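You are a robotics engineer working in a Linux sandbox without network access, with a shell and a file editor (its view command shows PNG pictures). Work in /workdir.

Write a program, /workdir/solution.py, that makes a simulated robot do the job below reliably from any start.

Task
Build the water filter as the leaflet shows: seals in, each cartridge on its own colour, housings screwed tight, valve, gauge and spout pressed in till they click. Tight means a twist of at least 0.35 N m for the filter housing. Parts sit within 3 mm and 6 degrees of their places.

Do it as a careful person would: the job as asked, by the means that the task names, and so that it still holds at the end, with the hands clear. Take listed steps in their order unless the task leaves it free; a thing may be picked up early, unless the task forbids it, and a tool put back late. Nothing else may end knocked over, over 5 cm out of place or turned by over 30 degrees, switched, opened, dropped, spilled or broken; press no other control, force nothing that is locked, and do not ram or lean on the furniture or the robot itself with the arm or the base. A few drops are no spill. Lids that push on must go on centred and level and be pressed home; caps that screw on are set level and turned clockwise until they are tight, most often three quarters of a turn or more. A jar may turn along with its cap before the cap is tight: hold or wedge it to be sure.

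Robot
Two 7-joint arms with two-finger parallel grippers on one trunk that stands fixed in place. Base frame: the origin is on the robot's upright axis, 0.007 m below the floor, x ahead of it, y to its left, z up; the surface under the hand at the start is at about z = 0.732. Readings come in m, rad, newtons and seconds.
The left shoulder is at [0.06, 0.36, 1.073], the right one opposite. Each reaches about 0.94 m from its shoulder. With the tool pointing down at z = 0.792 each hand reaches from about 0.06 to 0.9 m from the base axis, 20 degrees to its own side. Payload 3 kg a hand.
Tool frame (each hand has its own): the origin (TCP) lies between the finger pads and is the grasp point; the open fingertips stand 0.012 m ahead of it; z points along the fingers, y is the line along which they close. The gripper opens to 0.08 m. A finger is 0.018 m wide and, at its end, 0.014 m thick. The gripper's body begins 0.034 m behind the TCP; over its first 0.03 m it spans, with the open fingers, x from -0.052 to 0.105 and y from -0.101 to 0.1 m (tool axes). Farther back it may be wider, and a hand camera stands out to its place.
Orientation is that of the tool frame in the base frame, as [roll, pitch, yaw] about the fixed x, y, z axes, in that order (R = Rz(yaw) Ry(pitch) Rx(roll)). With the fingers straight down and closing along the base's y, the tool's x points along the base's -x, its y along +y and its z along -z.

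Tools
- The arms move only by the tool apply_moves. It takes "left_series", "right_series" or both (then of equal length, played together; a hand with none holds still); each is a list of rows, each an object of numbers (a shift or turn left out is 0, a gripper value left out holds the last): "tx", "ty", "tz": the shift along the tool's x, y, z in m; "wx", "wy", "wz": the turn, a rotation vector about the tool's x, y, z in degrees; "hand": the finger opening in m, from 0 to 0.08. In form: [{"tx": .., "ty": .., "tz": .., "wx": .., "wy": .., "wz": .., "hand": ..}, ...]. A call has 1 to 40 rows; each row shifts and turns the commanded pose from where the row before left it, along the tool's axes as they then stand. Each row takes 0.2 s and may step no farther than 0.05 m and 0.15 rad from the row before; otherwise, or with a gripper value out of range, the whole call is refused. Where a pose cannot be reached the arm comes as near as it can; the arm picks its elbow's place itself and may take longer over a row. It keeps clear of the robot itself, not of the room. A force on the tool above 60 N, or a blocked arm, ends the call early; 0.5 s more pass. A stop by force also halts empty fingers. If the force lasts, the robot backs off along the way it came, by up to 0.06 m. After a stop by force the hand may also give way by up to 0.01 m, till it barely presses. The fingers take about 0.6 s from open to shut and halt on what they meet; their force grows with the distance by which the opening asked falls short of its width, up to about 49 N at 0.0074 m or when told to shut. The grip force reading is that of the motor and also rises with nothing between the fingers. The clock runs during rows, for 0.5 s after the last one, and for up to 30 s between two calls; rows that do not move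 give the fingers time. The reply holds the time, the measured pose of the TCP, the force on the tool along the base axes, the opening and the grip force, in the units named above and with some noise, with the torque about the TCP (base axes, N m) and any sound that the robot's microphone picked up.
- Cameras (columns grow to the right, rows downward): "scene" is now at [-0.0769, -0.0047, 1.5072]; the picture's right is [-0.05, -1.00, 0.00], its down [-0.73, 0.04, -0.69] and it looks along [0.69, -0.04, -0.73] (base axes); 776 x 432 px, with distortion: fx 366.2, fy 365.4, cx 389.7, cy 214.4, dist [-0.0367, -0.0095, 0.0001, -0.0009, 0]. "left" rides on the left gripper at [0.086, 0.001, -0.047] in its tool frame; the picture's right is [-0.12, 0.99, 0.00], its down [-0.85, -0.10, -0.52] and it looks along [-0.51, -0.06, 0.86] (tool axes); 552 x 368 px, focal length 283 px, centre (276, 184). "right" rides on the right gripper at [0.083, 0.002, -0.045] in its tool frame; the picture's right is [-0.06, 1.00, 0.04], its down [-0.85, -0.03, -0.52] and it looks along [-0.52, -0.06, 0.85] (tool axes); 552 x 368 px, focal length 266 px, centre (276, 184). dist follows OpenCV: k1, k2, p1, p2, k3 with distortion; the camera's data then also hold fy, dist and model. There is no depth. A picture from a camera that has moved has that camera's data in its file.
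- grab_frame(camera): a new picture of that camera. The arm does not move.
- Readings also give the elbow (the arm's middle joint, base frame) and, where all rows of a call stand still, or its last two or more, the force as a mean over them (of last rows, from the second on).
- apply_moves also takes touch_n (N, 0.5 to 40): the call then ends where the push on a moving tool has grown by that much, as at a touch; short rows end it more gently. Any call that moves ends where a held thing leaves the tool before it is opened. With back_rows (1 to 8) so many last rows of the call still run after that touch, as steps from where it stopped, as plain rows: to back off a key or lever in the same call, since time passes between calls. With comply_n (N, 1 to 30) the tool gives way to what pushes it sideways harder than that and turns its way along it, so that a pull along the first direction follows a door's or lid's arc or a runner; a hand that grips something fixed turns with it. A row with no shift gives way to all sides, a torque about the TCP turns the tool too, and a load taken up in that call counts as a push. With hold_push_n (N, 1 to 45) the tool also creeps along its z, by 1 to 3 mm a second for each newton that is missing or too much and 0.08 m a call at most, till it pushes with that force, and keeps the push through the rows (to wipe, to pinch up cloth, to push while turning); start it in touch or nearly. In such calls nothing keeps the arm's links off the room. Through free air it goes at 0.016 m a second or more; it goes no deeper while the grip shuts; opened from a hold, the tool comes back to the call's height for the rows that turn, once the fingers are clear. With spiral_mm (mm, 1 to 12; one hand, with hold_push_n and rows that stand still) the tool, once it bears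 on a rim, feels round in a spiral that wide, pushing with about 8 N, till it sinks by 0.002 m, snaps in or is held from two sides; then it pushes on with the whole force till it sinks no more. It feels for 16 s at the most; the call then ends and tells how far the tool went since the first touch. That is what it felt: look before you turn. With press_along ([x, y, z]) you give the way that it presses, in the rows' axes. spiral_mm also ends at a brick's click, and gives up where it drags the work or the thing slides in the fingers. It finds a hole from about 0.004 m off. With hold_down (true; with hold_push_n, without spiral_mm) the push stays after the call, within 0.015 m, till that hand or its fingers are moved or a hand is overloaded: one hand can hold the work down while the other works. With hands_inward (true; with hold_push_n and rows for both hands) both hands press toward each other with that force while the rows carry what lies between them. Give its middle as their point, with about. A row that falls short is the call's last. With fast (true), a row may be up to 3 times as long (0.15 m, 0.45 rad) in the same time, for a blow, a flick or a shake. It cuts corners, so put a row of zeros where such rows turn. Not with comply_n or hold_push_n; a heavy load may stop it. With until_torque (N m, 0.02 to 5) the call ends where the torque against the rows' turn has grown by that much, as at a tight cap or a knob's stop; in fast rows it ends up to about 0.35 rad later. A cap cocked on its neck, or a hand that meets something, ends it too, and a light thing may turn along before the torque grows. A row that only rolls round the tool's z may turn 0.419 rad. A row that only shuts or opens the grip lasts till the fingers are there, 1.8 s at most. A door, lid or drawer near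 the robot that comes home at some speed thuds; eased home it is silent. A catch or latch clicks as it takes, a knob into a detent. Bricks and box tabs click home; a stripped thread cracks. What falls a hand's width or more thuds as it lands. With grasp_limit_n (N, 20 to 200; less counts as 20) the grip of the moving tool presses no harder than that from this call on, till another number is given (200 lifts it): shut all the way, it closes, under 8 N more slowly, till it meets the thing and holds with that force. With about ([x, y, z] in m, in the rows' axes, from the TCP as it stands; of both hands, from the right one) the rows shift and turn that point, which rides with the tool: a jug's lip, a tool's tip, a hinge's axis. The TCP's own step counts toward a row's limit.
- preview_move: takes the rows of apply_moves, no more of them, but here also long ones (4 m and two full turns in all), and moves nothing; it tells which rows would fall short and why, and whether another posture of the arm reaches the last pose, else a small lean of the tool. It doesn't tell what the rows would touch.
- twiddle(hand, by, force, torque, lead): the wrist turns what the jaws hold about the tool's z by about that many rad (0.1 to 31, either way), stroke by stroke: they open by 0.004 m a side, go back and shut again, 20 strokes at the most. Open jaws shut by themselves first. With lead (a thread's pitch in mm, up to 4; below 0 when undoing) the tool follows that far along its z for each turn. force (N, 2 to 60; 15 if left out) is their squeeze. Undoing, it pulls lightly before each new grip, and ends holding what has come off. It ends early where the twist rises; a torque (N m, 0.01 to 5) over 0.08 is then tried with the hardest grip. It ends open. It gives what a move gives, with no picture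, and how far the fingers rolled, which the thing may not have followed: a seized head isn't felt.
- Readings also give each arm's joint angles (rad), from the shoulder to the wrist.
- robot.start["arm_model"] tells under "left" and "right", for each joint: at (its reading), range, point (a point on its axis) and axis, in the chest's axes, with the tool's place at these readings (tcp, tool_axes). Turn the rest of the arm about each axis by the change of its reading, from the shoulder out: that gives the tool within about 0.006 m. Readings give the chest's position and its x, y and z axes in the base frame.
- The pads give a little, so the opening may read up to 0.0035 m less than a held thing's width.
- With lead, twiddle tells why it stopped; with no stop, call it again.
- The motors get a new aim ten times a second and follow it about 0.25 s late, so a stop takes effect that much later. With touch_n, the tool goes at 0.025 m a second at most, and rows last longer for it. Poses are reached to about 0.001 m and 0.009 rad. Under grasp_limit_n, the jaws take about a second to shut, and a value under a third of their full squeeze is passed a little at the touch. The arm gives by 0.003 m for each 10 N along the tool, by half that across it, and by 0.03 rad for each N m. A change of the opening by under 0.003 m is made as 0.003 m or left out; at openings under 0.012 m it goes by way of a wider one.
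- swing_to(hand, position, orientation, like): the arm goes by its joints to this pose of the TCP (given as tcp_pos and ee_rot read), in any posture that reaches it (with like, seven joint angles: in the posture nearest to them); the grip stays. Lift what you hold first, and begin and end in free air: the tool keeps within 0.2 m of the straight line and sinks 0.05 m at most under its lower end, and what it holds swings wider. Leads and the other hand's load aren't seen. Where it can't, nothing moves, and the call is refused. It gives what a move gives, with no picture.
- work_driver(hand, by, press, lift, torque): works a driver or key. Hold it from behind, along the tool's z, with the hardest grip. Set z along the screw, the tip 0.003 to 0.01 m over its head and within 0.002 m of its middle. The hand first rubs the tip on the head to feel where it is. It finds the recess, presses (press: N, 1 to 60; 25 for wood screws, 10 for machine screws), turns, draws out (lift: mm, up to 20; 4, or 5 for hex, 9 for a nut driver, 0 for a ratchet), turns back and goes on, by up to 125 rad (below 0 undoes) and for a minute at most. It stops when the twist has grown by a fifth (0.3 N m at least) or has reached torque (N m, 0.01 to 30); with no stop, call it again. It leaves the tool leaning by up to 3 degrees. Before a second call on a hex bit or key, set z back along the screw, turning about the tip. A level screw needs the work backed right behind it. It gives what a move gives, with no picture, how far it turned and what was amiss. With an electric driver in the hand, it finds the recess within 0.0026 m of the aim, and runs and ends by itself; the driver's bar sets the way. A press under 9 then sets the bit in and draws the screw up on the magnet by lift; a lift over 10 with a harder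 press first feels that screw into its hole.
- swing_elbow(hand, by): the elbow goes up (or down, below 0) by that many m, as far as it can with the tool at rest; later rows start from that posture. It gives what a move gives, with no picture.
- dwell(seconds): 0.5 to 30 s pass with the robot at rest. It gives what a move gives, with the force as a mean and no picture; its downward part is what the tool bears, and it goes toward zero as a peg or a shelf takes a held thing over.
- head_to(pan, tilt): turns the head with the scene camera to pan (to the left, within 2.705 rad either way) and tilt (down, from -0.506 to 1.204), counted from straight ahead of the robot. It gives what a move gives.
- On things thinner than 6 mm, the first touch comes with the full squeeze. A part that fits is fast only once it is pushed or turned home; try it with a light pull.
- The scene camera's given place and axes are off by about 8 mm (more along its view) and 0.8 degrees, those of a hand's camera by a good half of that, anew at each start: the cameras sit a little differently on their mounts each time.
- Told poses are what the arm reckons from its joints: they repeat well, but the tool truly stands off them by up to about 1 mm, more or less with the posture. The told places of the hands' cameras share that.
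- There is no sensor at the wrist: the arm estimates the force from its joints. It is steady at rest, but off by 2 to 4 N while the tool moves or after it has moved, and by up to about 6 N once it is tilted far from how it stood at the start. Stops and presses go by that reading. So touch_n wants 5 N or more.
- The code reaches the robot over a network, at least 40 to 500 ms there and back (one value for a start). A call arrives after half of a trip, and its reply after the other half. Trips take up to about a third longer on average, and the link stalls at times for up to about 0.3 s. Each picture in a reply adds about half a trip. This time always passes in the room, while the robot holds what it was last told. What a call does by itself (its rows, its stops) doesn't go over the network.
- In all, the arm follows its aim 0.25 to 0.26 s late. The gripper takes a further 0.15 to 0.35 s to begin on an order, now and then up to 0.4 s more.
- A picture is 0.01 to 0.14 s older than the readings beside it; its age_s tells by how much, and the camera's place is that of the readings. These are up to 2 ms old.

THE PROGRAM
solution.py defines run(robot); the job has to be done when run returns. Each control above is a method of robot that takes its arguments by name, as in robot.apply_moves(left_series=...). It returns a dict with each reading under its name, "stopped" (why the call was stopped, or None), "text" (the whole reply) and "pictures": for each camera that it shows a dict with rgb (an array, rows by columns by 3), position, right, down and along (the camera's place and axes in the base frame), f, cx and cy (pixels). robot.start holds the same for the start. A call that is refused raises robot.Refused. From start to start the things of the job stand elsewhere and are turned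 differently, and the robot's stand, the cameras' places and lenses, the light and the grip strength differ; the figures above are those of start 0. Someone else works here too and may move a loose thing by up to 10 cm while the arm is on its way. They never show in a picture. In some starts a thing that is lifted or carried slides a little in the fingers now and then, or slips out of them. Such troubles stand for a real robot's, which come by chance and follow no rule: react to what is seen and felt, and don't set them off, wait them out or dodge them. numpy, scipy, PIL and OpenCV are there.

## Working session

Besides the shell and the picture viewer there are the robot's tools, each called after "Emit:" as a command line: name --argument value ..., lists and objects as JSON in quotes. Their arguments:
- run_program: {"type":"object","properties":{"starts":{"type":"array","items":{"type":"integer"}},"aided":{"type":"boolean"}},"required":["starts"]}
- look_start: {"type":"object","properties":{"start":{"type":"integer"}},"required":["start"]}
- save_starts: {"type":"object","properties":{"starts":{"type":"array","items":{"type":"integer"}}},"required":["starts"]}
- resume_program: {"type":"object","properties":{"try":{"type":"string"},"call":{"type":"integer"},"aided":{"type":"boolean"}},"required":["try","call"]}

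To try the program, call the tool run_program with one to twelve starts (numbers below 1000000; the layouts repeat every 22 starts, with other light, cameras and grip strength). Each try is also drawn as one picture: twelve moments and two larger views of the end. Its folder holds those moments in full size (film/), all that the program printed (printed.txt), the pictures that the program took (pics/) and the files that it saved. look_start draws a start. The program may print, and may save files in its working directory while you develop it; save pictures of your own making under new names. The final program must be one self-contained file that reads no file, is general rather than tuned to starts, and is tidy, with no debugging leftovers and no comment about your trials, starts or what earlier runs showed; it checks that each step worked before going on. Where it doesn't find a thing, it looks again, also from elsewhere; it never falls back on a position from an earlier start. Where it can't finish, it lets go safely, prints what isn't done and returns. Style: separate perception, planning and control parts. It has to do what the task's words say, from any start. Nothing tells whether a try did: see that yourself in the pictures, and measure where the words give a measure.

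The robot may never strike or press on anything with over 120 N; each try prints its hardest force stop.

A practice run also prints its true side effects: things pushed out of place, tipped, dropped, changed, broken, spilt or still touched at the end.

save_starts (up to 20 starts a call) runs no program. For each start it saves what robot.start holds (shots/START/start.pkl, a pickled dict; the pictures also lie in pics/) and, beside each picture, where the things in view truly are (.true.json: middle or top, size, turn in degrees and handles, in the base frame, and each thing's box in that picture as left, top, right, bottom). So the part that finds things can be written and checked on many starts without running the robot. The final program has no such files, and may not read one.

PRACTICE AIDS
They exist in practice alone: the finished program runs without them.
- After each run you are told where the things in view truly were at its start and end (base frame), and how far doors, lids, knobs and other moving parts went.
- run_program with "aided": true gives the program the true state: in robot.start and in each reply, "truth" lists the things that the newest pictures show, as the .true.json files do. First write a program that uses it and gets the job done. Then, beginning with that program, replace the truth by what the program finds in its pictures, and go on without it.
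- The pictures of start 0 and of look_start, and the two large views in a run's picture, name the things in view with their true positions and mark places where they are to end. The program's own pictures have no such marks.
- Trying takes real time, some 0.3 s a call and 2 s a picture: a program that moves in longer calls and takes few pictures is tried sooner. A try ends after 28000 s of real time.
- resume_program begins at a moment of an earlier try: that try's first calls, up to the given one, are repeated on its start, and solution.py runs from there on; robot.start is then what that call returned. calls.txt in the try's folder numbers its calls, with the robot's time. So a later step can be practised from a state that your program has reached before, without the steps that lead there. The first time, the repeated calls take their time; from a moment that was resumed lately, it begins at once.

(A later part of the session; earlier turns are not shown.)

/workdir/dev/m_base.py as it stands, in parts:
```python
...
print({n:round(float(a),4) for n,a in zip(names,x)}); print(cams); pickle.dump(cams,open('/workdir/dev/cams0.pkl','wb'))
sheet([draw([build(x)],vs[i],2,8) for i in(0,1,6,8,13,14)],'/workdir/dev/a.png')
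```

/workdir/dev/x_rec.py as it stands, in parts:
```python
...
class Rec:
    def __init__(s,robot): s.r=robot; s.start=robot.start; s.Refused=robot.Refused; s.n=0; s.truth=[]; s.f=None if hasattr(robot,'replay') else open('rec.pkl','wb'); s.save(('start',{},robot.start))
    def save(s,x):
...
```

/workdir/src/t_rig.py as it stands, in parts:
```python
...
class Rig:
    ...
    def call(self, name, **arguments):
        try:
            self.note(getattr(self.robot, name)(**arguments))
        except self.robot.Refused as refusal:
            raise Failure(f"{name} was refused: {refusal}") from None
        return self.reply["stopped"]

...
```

Emit:
run_program --starts '[18]' --aided true

```text
start 18: the program ran to its end; ended at 127 s after 64 calls; force stops 0; side effects: filter base is still touched; filter seal2 is still touched; picture: runs/020_start18/film.png
truly, at the start (base frame, m): filter base middle [0.484, 0.163, 0.741], turned -17.0 degrees; red seal middle [0.716, 0.19, 0.732], turned -15.0 degrees; white sediment cartridge middle [0.594, 0.327, 0.766], turned 53.0 degrees; red seal middle [0.714, 0.105, 0.732], turned -22.0 degrees; black carbon cartridge middle [0.751, 0.28, 0.766], turned 26.0 degrees; red seal middle [0.708, 0.013, 0.732], turned -166.0 degrees; orange mineral cartridge middle [0.666, 0.326, 0.766], turned 112.0 degrees; filter housing middle [0.632, -0.047, 0.744], turned 70.0 degrees; filter housing middle [0.439, -0.257, 0.744], turned -77.0 degrees; filter housing middle [0.819, -0.105, 0.78], turned 152.0 degrees; inlet valve middle [0.425, -0.031, 0.724], turned -168.0 degrees; pressure gauge middle [0.741, -0.086, 0.729], turned -68.0 degrees; swan neck spout middle [0.746, -0.222, 0.799],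 turned -90.0 degrees; fittings block middle [0.676, -0.191, 0.727], turned -90.0 degrees; cardamom cup middle [0.592, 0.399, 0.733], turned 51.0 degrees; chilli cup middle [0.68, 0.455, 0.733], turned -53.0 degrees
truly, at the end (base frame, m): filter base middle [0.484, 0.163, 0.741], turned -17.0 degrees; red seal middle [0.716, 0.19, 0.732], turned -15.0 degrees; white sediment cartridge middle [0.594, 0.327, 0.766], turned 53.0 degrees; red seal middle [0.714, 0.105, 0.732], turned -22.0 degrees; black carbon cartridge middle [0.751, 0.28, 0.766], turned 26.0 degrees; red seal middle [0.49, 0.183, 0.762], turned 122.0 degrees; orange mineral cartridge middle [0.666, 0.326, 0.766], turned 112.0 degrees; filter housing middle [0.632, -0.047, 0.744], turned 70.0 degrees; filter housing middle [0.439, -0.257, 0.744], turned -77.0 degrees; filter housing middle [0.819, -0.105, 0.78], turned 152.0 degrees; inlet valve middle [0.425, -0.031, 0.724], turned -168.0 degrees; swan neck spout middle [0.746, -0.222, 0.799], turned -90.0 degrees; cardamom cup middle [0.592, 0.399, 0.733], turned 51.0 degrees; seal rest middle [0.715, 0.102, 0.723], turned -93.0 degrees; chilli cup middle [0.68, 0.455, 0.733], turned -53.0 degrees; fittings block middle [0.676, -0.191, 0.727], turned -90.0 degrees
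64 Traceback (most recent call last):
  File "solution.py", line 2100, in run
    try: _run(REC)
         ~~~~^^^^^
  File "solution.py", line 2045, in run
    Builder(robot).build()
    ~~~~~~~~~~~~~~~~~~~~^^
  File "solution.py", line 2039, in build
    self.fill(seat)
    ~~~~~~~~~^^^^^^
  File "solution.py", line 2087, in g
    try: r=f(s,*a,**k); return r
           ~^^^^^^^^^^
  File "solution.py", line 2011, in fill
    self.set_in(hand, seat)
    ~~~~~~~~~~~^^^^^^^^^^^^
  File "solution.py", line 1951, in set_in
    raise Failure(f"the {seat.name} did not go in")
<run_path>.Failure: the seal at the black spigot did not go in

64 real 125 cpu 27
```

```bash
cd /workdir; ls -la runs/020_start18 runs/020_start18/pics | head -30; sed -i "s/hasattr(robot,'replay')/'Replay' in globals()/g; s/if not 'Replay' in/if 'Replay' not in/" dev/x_rec.py; tail -n +29 /tmp/replay.txt | grep -v swing| cut -c1-260
```

```text
runs/020_start18:
total 1660
drwxr-xr-x  4 agent agent    4096 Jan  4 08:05 .
drwxr-xr-x 39 agent agent    4096 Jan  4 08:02 ..
-rw-r--r--  1 agent agent    1312 Jan  1  1970 calls.txt
drwxr-xr-x  2 agent agent    4096 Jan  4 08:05 film
-rw-r--r--  1 agent agent 1566836 Jan  1  1970 film.png
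drwxr-xr-x  2 agent agent    4096 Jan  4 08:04 pics
-rw-r--r--  1 agent agent     661 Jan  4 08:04 printed.txt
-rw-r--r--  1 agent agent  102882 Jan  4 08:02 solution.py

runs/020_start18/pics:
total 8020
drwxr-xr-x 2 agent agent   4096 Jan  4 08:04 .
drwxr-xr-x 4 agent agent   4096 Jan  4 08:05 ..
-rw-r--r-- 1 agent agent    196 Jan  1  1970 000_left.json
-rw-r--r-- 1 agent agent 305780 Jan  1  1970 000_left.png
-rw-r--r-- 1 agent agent    201 Jan  1  1970 000_right.json
-rw-r--r-- 1 agent agent 315883 Jan  1  1970 000_right.png
-rw-r--r-- 1 agent agent    278 Jan  1  1970 000_scene.json
-rw-r--r-- 1 agent agent 457372 Jan  1  1970 000_scene.png
-rw-r--r-- 1 agent agent    194 Jan  1  1970 006_left.json
-rw-r--r-- 1 agent agent 293232 Jan  1  1970 006_left.png
-rw-r--r-- 1 agent agent    196 Jan  1  1970 008_left.json
-rw-r--r-- 1 agent agent 299386 Jan  1  1970 008_left.png
-rw-r--r-- 1 agent agent    193 Jan  1  1970 012_left.json
-rw-r--r-- 1 agent agent 318054 Jan  1  1970 012_left.png
-rw-r--r-- 1 agent agent    190 Jan  1  1970 015_left.json
-rw-r--r-- 1 agent agent 313101 Jan  1  1970 015_left.png
-rw-r--r-- 1 agent agent    189 Jan  1  1970 019_left.json
   found base 0.28 [486.53 162.11 743.8 ]
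   cams ['[ 1.87 -2.49  0.99] r[ 0.13 -0.09  0.12]', '[-1.29  2.99 -3.53] r[-0.24 -0.11  0.26]'] table 0.7140 TRUE-est [ 0.77 -0.18  0.77] yaw -17.0 tilt 0
   found leaflet 0.78 [909.93 165.   849.6 ]
   found block 0.65 [ 675.72 -190.62  722.54]
   found seal 0.76 [708.13  12.76 729.58]
   found seal 0.75 [715.99 189.73 729.31]
   found seal 0.77 [713.61 105.34 729.36]
   found rest 0.65 [715.27 101.46 720.07]
   found housing 0.32 [ 820.12 -103.16  781.64]
   found housing 0.33 [ 437.77 -257.95  742.53]
   found housing 0.31 [634.77 -47.31 742.65]
   found black cartridge 0.63 [751.66 279.93 763.42]
   found white cartridge 0.44 [594.42 326.99 763.06]
   found orange cartridge 0.71 [666.65 326.11 763.62]
   found valve 0.67 [425.6  -31.38 723.04]
   found gauge 0.57 [741.36 -83.26 727.94]
   found spout 0.08 [849.79 313.44 721.96]
   found spout 0.16 [ 749.31 -221.96  794.71]
   found leaflet 0.73 [930.32 669.38 847.68]
30 pic right
32 pic right
34 pic right
38 pic left
40 pic left
42 pic left
   cams ['[ 2.02 -1.31 -0.82] r[ 0.26 -0.15  0.07]', '[ 1.09  2.94 -7.24] r[-0.17 -0.29  0.42]'] table 0.7166 TRUE-est [ 0.45 -0.03 -1.82] yaw -17.0 tilt 0
===== seal at the black spigot
   pick ['left tilt 0 w6 cost 0.1', None]
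43 l grip 16  t103 p[490.1 191.  911.4] F[0.8 2.7 0.9] T[-0.19  0.09  0.08] w16.1 q[0.18 0.07 0.17 2.41 0.09 0.81 0.4 ] ["left joints allow a turn about the tool's z of: [4.014, -1.571]"]
45 pic left
   refresh seal moved [-0.23 -0.32 -0.5 ] 0.1deg sup 0.63 like 0.91  TRUE-est [-0.01  0.36  0.69] yaw -166.0 tilt 0
46 l rows2 {'touch_n': 8.0} t108 p[697.3  36.2 742.2] F[2.5 1.7 1.7] T[-0.15  0.19 -0.01] w16.1 q[ 0.39  0.99  0.1   1.43 -0.12  0.73  0.97] ["left joints allow a turn about the tool's z of: [5.061, -1.396]"]
47 l grip 0  t110 p[697.2  36.2 742.1] F[2.5 1.6 1.7] T[-0.14  0.18 -0.02] w5.5 q[ 0.39  0.99  0.1   1.43 -0.12  0.73  0.97] ["left joints allow a turn about the tool's z of: [5.061, -1.396]"]
48 l rows4  t111 p[697.   36.5 812.1] F[1.7 1.4 1.1] T[-0.12  0.15  0.04] w5.5 q[ 0.38  0.84  0.11  1.49 -0.11  0.82  0.96] ["left joints allow a turn about the tool's z of: [5.061, -1.571]"]
51 pic right
52 pic left
   load slid [-1.8  -0.35 -2.  ] r[-1.62 -5.53 -0.45] in base [  1.56  21.52 100.75] r[ -0.04  -5.6  -29.42] sup [0.47 0.52 0.67 0.59] d [0.25 0.11] TRUE-est [-0.53  3.14 -0.72] yaw 123.0 tilt 0
53 l rows4  t120 p[507.8 201.9 773.2] F[1.  3.4 1.9] T[-0.3   0.13  0.1 ] w5.5 q[ 0.2   0.44  0.12  2.38 -0.18  0.43 -0.35] ["left joints allow a turn about the tool's z of: [3.84, -3.316]"]
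54 pic right
55 pic left
   load slid [-0.35 -0.09  0.4 ] r[-0.8   2.92 -0.09] in base [-1.09 23.34 44.74] r[  1.88   2.86 -30.19] sup [0.55 0.55 0.64 0.47] d [0.29 0.11] TRUE-est [-0.96  2.83  0.72] yaw 122.0 tilt 6
56 l rows1  t121 p[507.9 201.7 773. ] F[2.4 3.1 3.1] T[-0.26  0.19  0.13] w5.5 q[ 0.18  0.43  0.13  2.41 -0.11  0.36 -0.43] ["left joints allow a turn about the tool's z of: [3.84, -3.316]"]
57 l rows1  t122 p[507.8 200.2 773.3] F[2.3 2.9 2.4] T[-0.22  0.18  0.15] w5.5 q[ 0.18  0.43  0.13  2.41 -0.11  0.36 -0.42] ["left joints allow a turn about the tool's z of: [3.84, -3.316]"]
58 l rows1  t123 p[507.9 201.4 771.7] F[2.2 3.5 2.1] T[-0.18  0.27  0.06] w5.5 q[ 0.18  0.43  0.13  2.41 -0.11  0.36 -0.42] ["left joints allow a turn about the tool's z of: [3.84, -3.316]"]
59 l rows1  t124 p[507.8 201.3 773.6] F[1.4 2.8 0.8] T[-0.22  0.08  0.01] w5.5 q[ 0.18  0.43  0.13  2.41 -0.11  0.36 -0.42] ["left joints allow a turn about the tool's z of: [3.84, -3.316]"]
60 pic right
61 pic left
   load slid [ 0.88  0.36 -1.12] r[-0.72 -0.26 -0.04] in base [-0.72 23.29 46.43] r[  0.88  -0.45 -30.12] sup [0.56 0.54 0.63 0.47] d [0.28 0.11] TRUE-est [-1.25  1.9   0.24] yaw 122.0 tilt 3
62 l rows1  t125 p[508.6 199.5 771.5] F[2.8 2.6 1.5] T[-0.33  0.23  0.14] w5.5 q[ 0.17  0.44  0.15  2.4  -0.09  0.38 -0.44] ["left joints allow a turn about the tool's z of: [3.84, -3.316]"]
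63 l rows1  t126 p[508.6 199.7 771.7] F[2.7 2.7 1.6] T[-0.35  0.22  0.13] w5.5 q[ 0.17  0.44  0.15  2.4  -0.09  0.38 -0.44] ["left joints allow a turn about the tool's z of: [3.84, -3.316]"]
64 l rows2 {'touch_n': 8.0} t127 p[508.6 199.7 771.1] F[2.6 1.5 1.5] T[-0.23  0.19  0.14] w5.5 q[ 0.17  0.44  0.15  2.4  -0.1   0.38 -0.44] ["left joints allow a turn about the tool's z of: [3.84, -3.316]", "stopped in row 2 (left hand): the force on the tool 
PRINT Traceback (most recent call last):
  File "solution.py", line 2100, in run
    try: _run(REC)
         ~~~~^^^^^
  File "solution.py", line 2045, in run
    Builder(robot).build()
    ~~~~~~~~~~~~~~~~~~~~^^
  File "solution.py", line 2039, in build
    self.fill(seat)
    ~~~~~~~~~^^^^^^
  File "solution.py", line 2087, in g
    try: r=f(s,*a,**k); return r
           ~^^^^^^^^^^
  File "solution.py", line 2011, in fill
    self.set_in(hand, seat)
    ~~~~~~~~~~~^^^^^^^^^^^^
  File "solution.py", line 1951, in set_in
    raise Failure(f"the {seat.name} did not go in")
<run_path>.Failure: the seal at the black spigot did not go in

PRINT real 125 cpu 27
```

```bash
cd /workdir; grep "^64 " /tmp/replay.txt | cut -c200-; cat > dev/pp.py <<'EOF'
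"""pp.py RUN scale ncols call... : montage of a run's own pictures"""
import sys,glob,cv2,numpy as np
d=glob.glob(f'/workdir/runs/{sys.argv[1]}*')[0]; sc=float(sys.argv[2]); nc=int(sys.argv[3]); L=[]
for n in sys.argv[4:]:
    im=cv2.resize(cv2.imread(glob.glob(f'{d}/pics/{int(n):03d}_*.png')[0]),None,fx=sc,fy=sc,interpolation=cv2.INTER_CUBIC); cv2.putText(im,n,(4,18),0,.6,(0,255,255),2); L.append(im)
while len(L)%nc: L.append(L[0]*0)
cv2.imwrite('/workdir/dev/a.png',np.vstack([np.hstack(L[i:i+nc]) for i in range(0,len(L),nc)]))
EOF
python dev/pp.py 020 1.4 2 60 61
```

```text
.316]", "stopped in row 2 (left hand): the force on the tool changed by as much as was asked; the commanded pose now lies on the row's line, as far along as the tool got"]Traceback (most recent call last):
  File "/workdir/dev/pp.py", line 5, in <module>
    im=cv2.resize(cv2.imread(glob.glob(f'{d}/pics/{int(n):03d}_*.png')[0]),None,fx=sc,fy=sc,interpolation=cv2.INTER_CUBIC); cv2.putText(im,n,(4,18),0,.6,(0,255,255),2); L.append(im)
                             ~~~~~~~~~~~~~~~~~~~~~~~~~~~~~~~~~~~~~~~~~^^^
IndexError: list index out of range
```

View /workdir/dev/a.png

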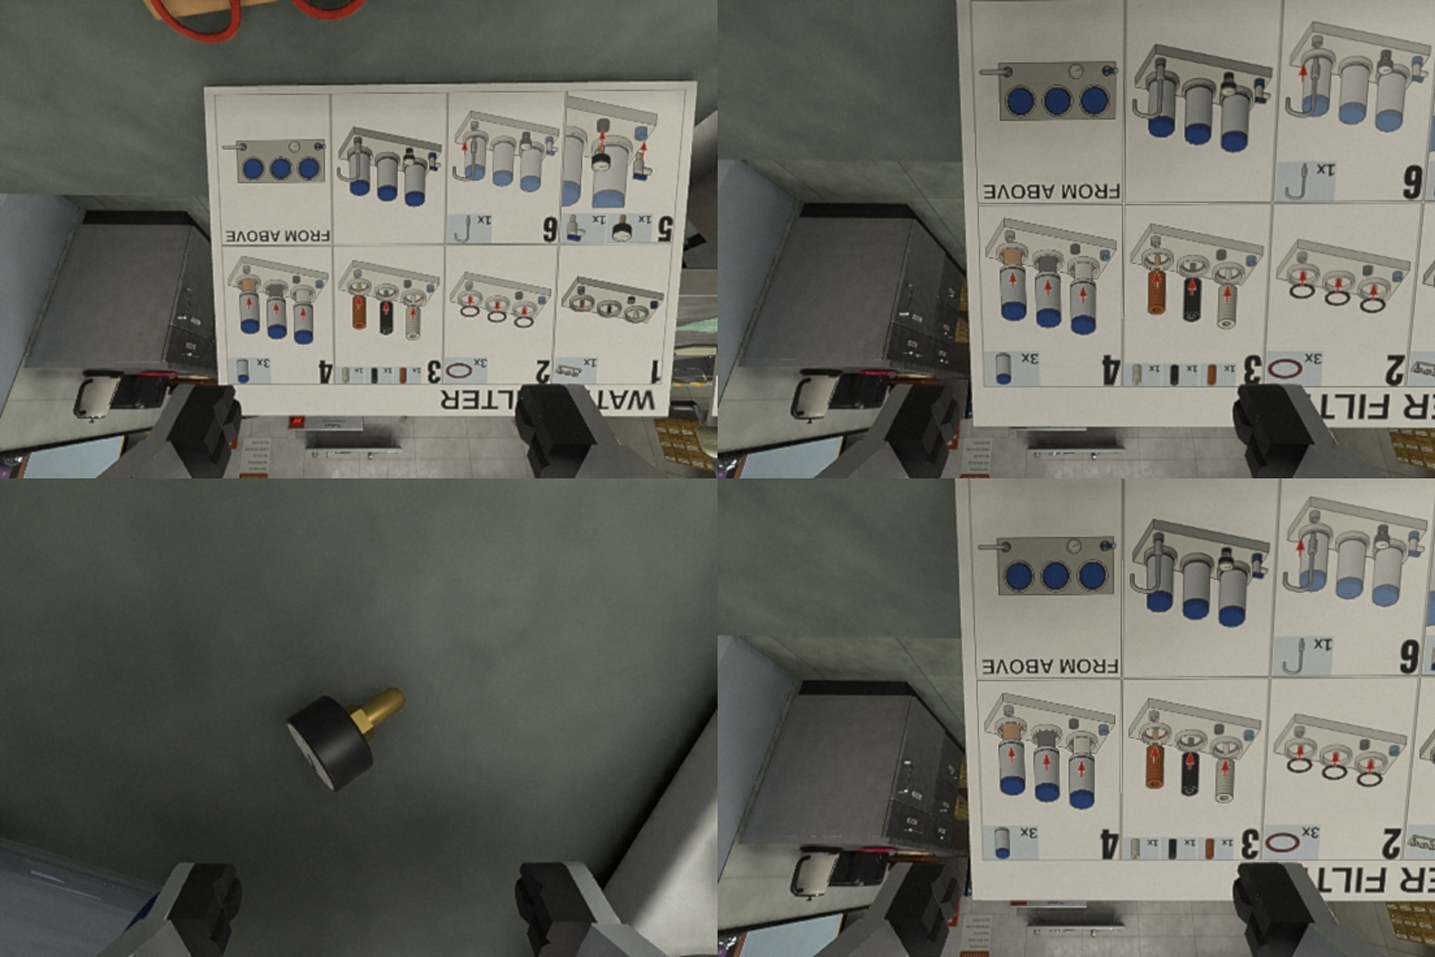

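```bash
cd /workdir && ls -la . src dev && wc -l src/*.py
```

```text
.:
total 148
drwxr-xr-x  9 agent agent   4096 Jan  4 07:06 .
drwxr-xr-x 22 root  root    4096 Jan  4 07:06 ..
drwxr-xr-x  2 agent agent   4096 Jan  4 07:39 data
drwxr-xr-x  3 agent agent   4096 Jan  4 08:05 dev
drwxr-xr-x  2 agent agent   4096 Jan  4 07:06 pics
drwxr-xr-x 39 agent agent   4096 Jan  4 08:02 runs
drwxr-xr-x 28 agent agent   4096 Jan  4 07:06 shots
-rw-r--r--  1 agent agent 102882 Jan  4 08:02 solution.py
drwxr-xr-x  3 agent agent   4096 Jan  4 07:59 src
drwxr-xr-x  3 agent agent   4096 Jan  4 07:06 start0

dev:
total 15716
drwxr-xr-x 3 agent agent    4096 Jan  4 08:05 .
drwxr-xr-x 9 agent agent    4096 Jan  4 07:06 ..
drwxr-xr-x 2 agent agent    4096 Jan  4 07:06 __pycache__
-rw-r--r-- 1 agent agent 1804280 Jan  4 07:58 a.png
-rw-r--r-- 1 agent agent 1538052 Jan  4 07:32 b.png
-rw-r--r-- 1 agent agent     347 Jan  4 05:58 build.py
-rw-r--r-- 1 agent agent     617 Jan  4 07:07 c0.py
-rw-r--r-- 1 agent agent    1923 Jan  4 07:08 c1.py
-rw-r--r-- 1 agent agent     723 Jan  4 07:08 c2.py
-rw-r--r-- 1 agent agent     293 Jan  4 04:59 cams0.pkl
-rw-r--r-- 1 agent agent    1158 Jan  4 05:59 fake.py
-rw-r--r-- 1 agent agent    1243 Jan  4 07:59 hooks.py
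-rw-r--r-- 1 agent agent    1519 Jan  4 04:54 kin0.py
-rw-r--r-- 1 agent agent    1047 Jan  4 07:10 l0.py
-rw-r--r-- 1 agent agent     511 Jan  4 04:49 layouts.py
-rw-r--r-- 1 agent agent     243 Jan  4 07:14 load.py
-rw-r--r-- 1 agent agent 2914544 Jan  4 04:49 m0.png
-rw-r--r-- 1 agent agent 2828450 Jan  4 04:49 m1.png
-rw-r--r-- 1 agent agent 2716154 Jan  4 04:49 m2.png
-rw-r--r-- 1 agent agent    1226 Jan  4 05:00 m2.py
-rw-r--r-- 1 agent agent 1826855 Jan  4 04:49 m3.png
-rw-r--r-- 1 agent agent    1128 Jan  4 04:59 m_base.py
-rw-r--r-- 1 agent agent     443 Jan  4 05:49 m_hand.py
-rw-r--r-- 1 agent agent    2989 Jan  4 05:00 m_parts.py
-rw-r--r-- 1 agent agent    5470 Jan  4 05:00 meas.py
-rw-r--r-- 1 agent agent     482 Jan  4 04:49 mont.py
-rw-r--r-- 1 agent agent   18626 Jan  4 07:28 o.txt
-rw-r--r-- 1 agent agent    1970 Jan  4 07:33 o1.txt
-rw-r--r-- 1 agent agent    1635 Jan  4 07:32 o2.txt
-rw-r--r-- 1 agent agent     487 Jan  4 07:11 p1.py
-rw-r--r-- 1 agent agent    1416 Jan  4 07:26 p2.py
-rw-r--r-- 1 agent agent    1125 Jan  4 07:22 p3.py
-rw-r--r-- 1 agent agent    1773 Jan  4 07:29 p4.py
-rw-r--r-- 1 agent agent     535 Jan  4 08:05 pp.py
-rw-r--r-- 1 agent agent    1360 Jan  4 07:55 q1.py
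-rw-r--r-- 1 agent agent     571 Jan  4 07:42 q2.py
-rw-r--r-- 1 agent agent     673 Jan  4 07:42 q3.py
-rw-r--r-- 1 agent agent    1271 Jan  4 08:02 replay.py
-rw-r--r-- 1 agent agent     690 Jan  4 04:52 show.py
-rw-r--r-- 1 agent agent     272 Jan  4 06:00 show_survey.py
-rw-r--r-- 1 agent agent    2872 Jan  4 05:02 st11.pkl
-rw-r--r-- 1 agent agent    2872 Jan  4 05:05 st18.pkl
-rw-r--r-- 1 agent agent    2906 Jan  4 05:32 st18b.pkl
-rw-r--r-- 1 agent agent 2234468 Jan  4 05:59 survey.pkl
-rw-r--r-- 1 agent agent     569 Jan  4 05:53 t_ik.py
-rw-r--r-- 1 agent agent     412 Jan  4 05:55 t_k.py
-rw-r--r-- 1 agent agent     530 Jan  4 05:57 t_route.py
-rw-r--r-- 1 agent agent      97 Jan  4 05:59 t_s.py
-rw-r--r-- 1 agent agent    1923 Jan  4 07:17 vis.py
-rw-r--r-- 1 agent agent    1629 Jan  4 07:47 worlds.py
-rw-r--r-- 1 agent agent    3110 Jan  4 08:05 x_rec.py
-rw-r--r-- 1 agent agent    1360 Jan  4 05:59 x_survey.py
-rw-r--r-- 1 agent agent    6119 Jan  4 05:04 xlib.py

src:
total 128
drwxr-xr-x 3 agent agent  4096 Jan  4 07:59 .
drwxr-xr-x 9 agent agent  4096 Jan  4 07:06 ..
drwxr-xr-x 2 agent agent  4096 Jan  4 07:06 __pycache__
-rw-r--r-- 1 agent agent 11330 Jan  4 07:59 a_geom.py
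-rw-r--r-- 1 agent agent  7109 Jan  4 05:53 b_models.py
-rw-r--r-- 1 agent agent 11107 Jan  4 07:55 c_things.py
-rw-r--r-- 1 agent agent  2556 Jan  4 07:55 f_world.py
-rw-r--r-- 1 agent agent 15969 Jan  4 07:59 g_views.py
-rw-r--r-- 1 agent agent  9066 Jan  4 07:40 h_search.py
-rw-r--r-- 1 agent agent 11162 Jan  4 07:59 m_planning.py
-rw-r--r-- 1 agent agent 10078 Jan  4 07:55 n_moves.py
-rw-r--r-- 1 agent agent  5394 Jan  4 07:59 t_rig.py
-rw-r--r-- 1 agent agent  7542 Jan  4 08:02 u_scout.py
-rw-r--r-- 1 agent agent  8453 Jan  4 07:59 v_skills.py
  303 src/a_geom.py
  127 src/b_models.py
  233 src/c_things.py
   58 src/f_world.py
  304 src/g_views.py
  162 src/h_search.py
  227 src/m_planning.py
  172 src/n_moves.py
  113 src/t_rig.py
  156 src/u_scout.py
  190 src/v_skills.py
 2045 total
```

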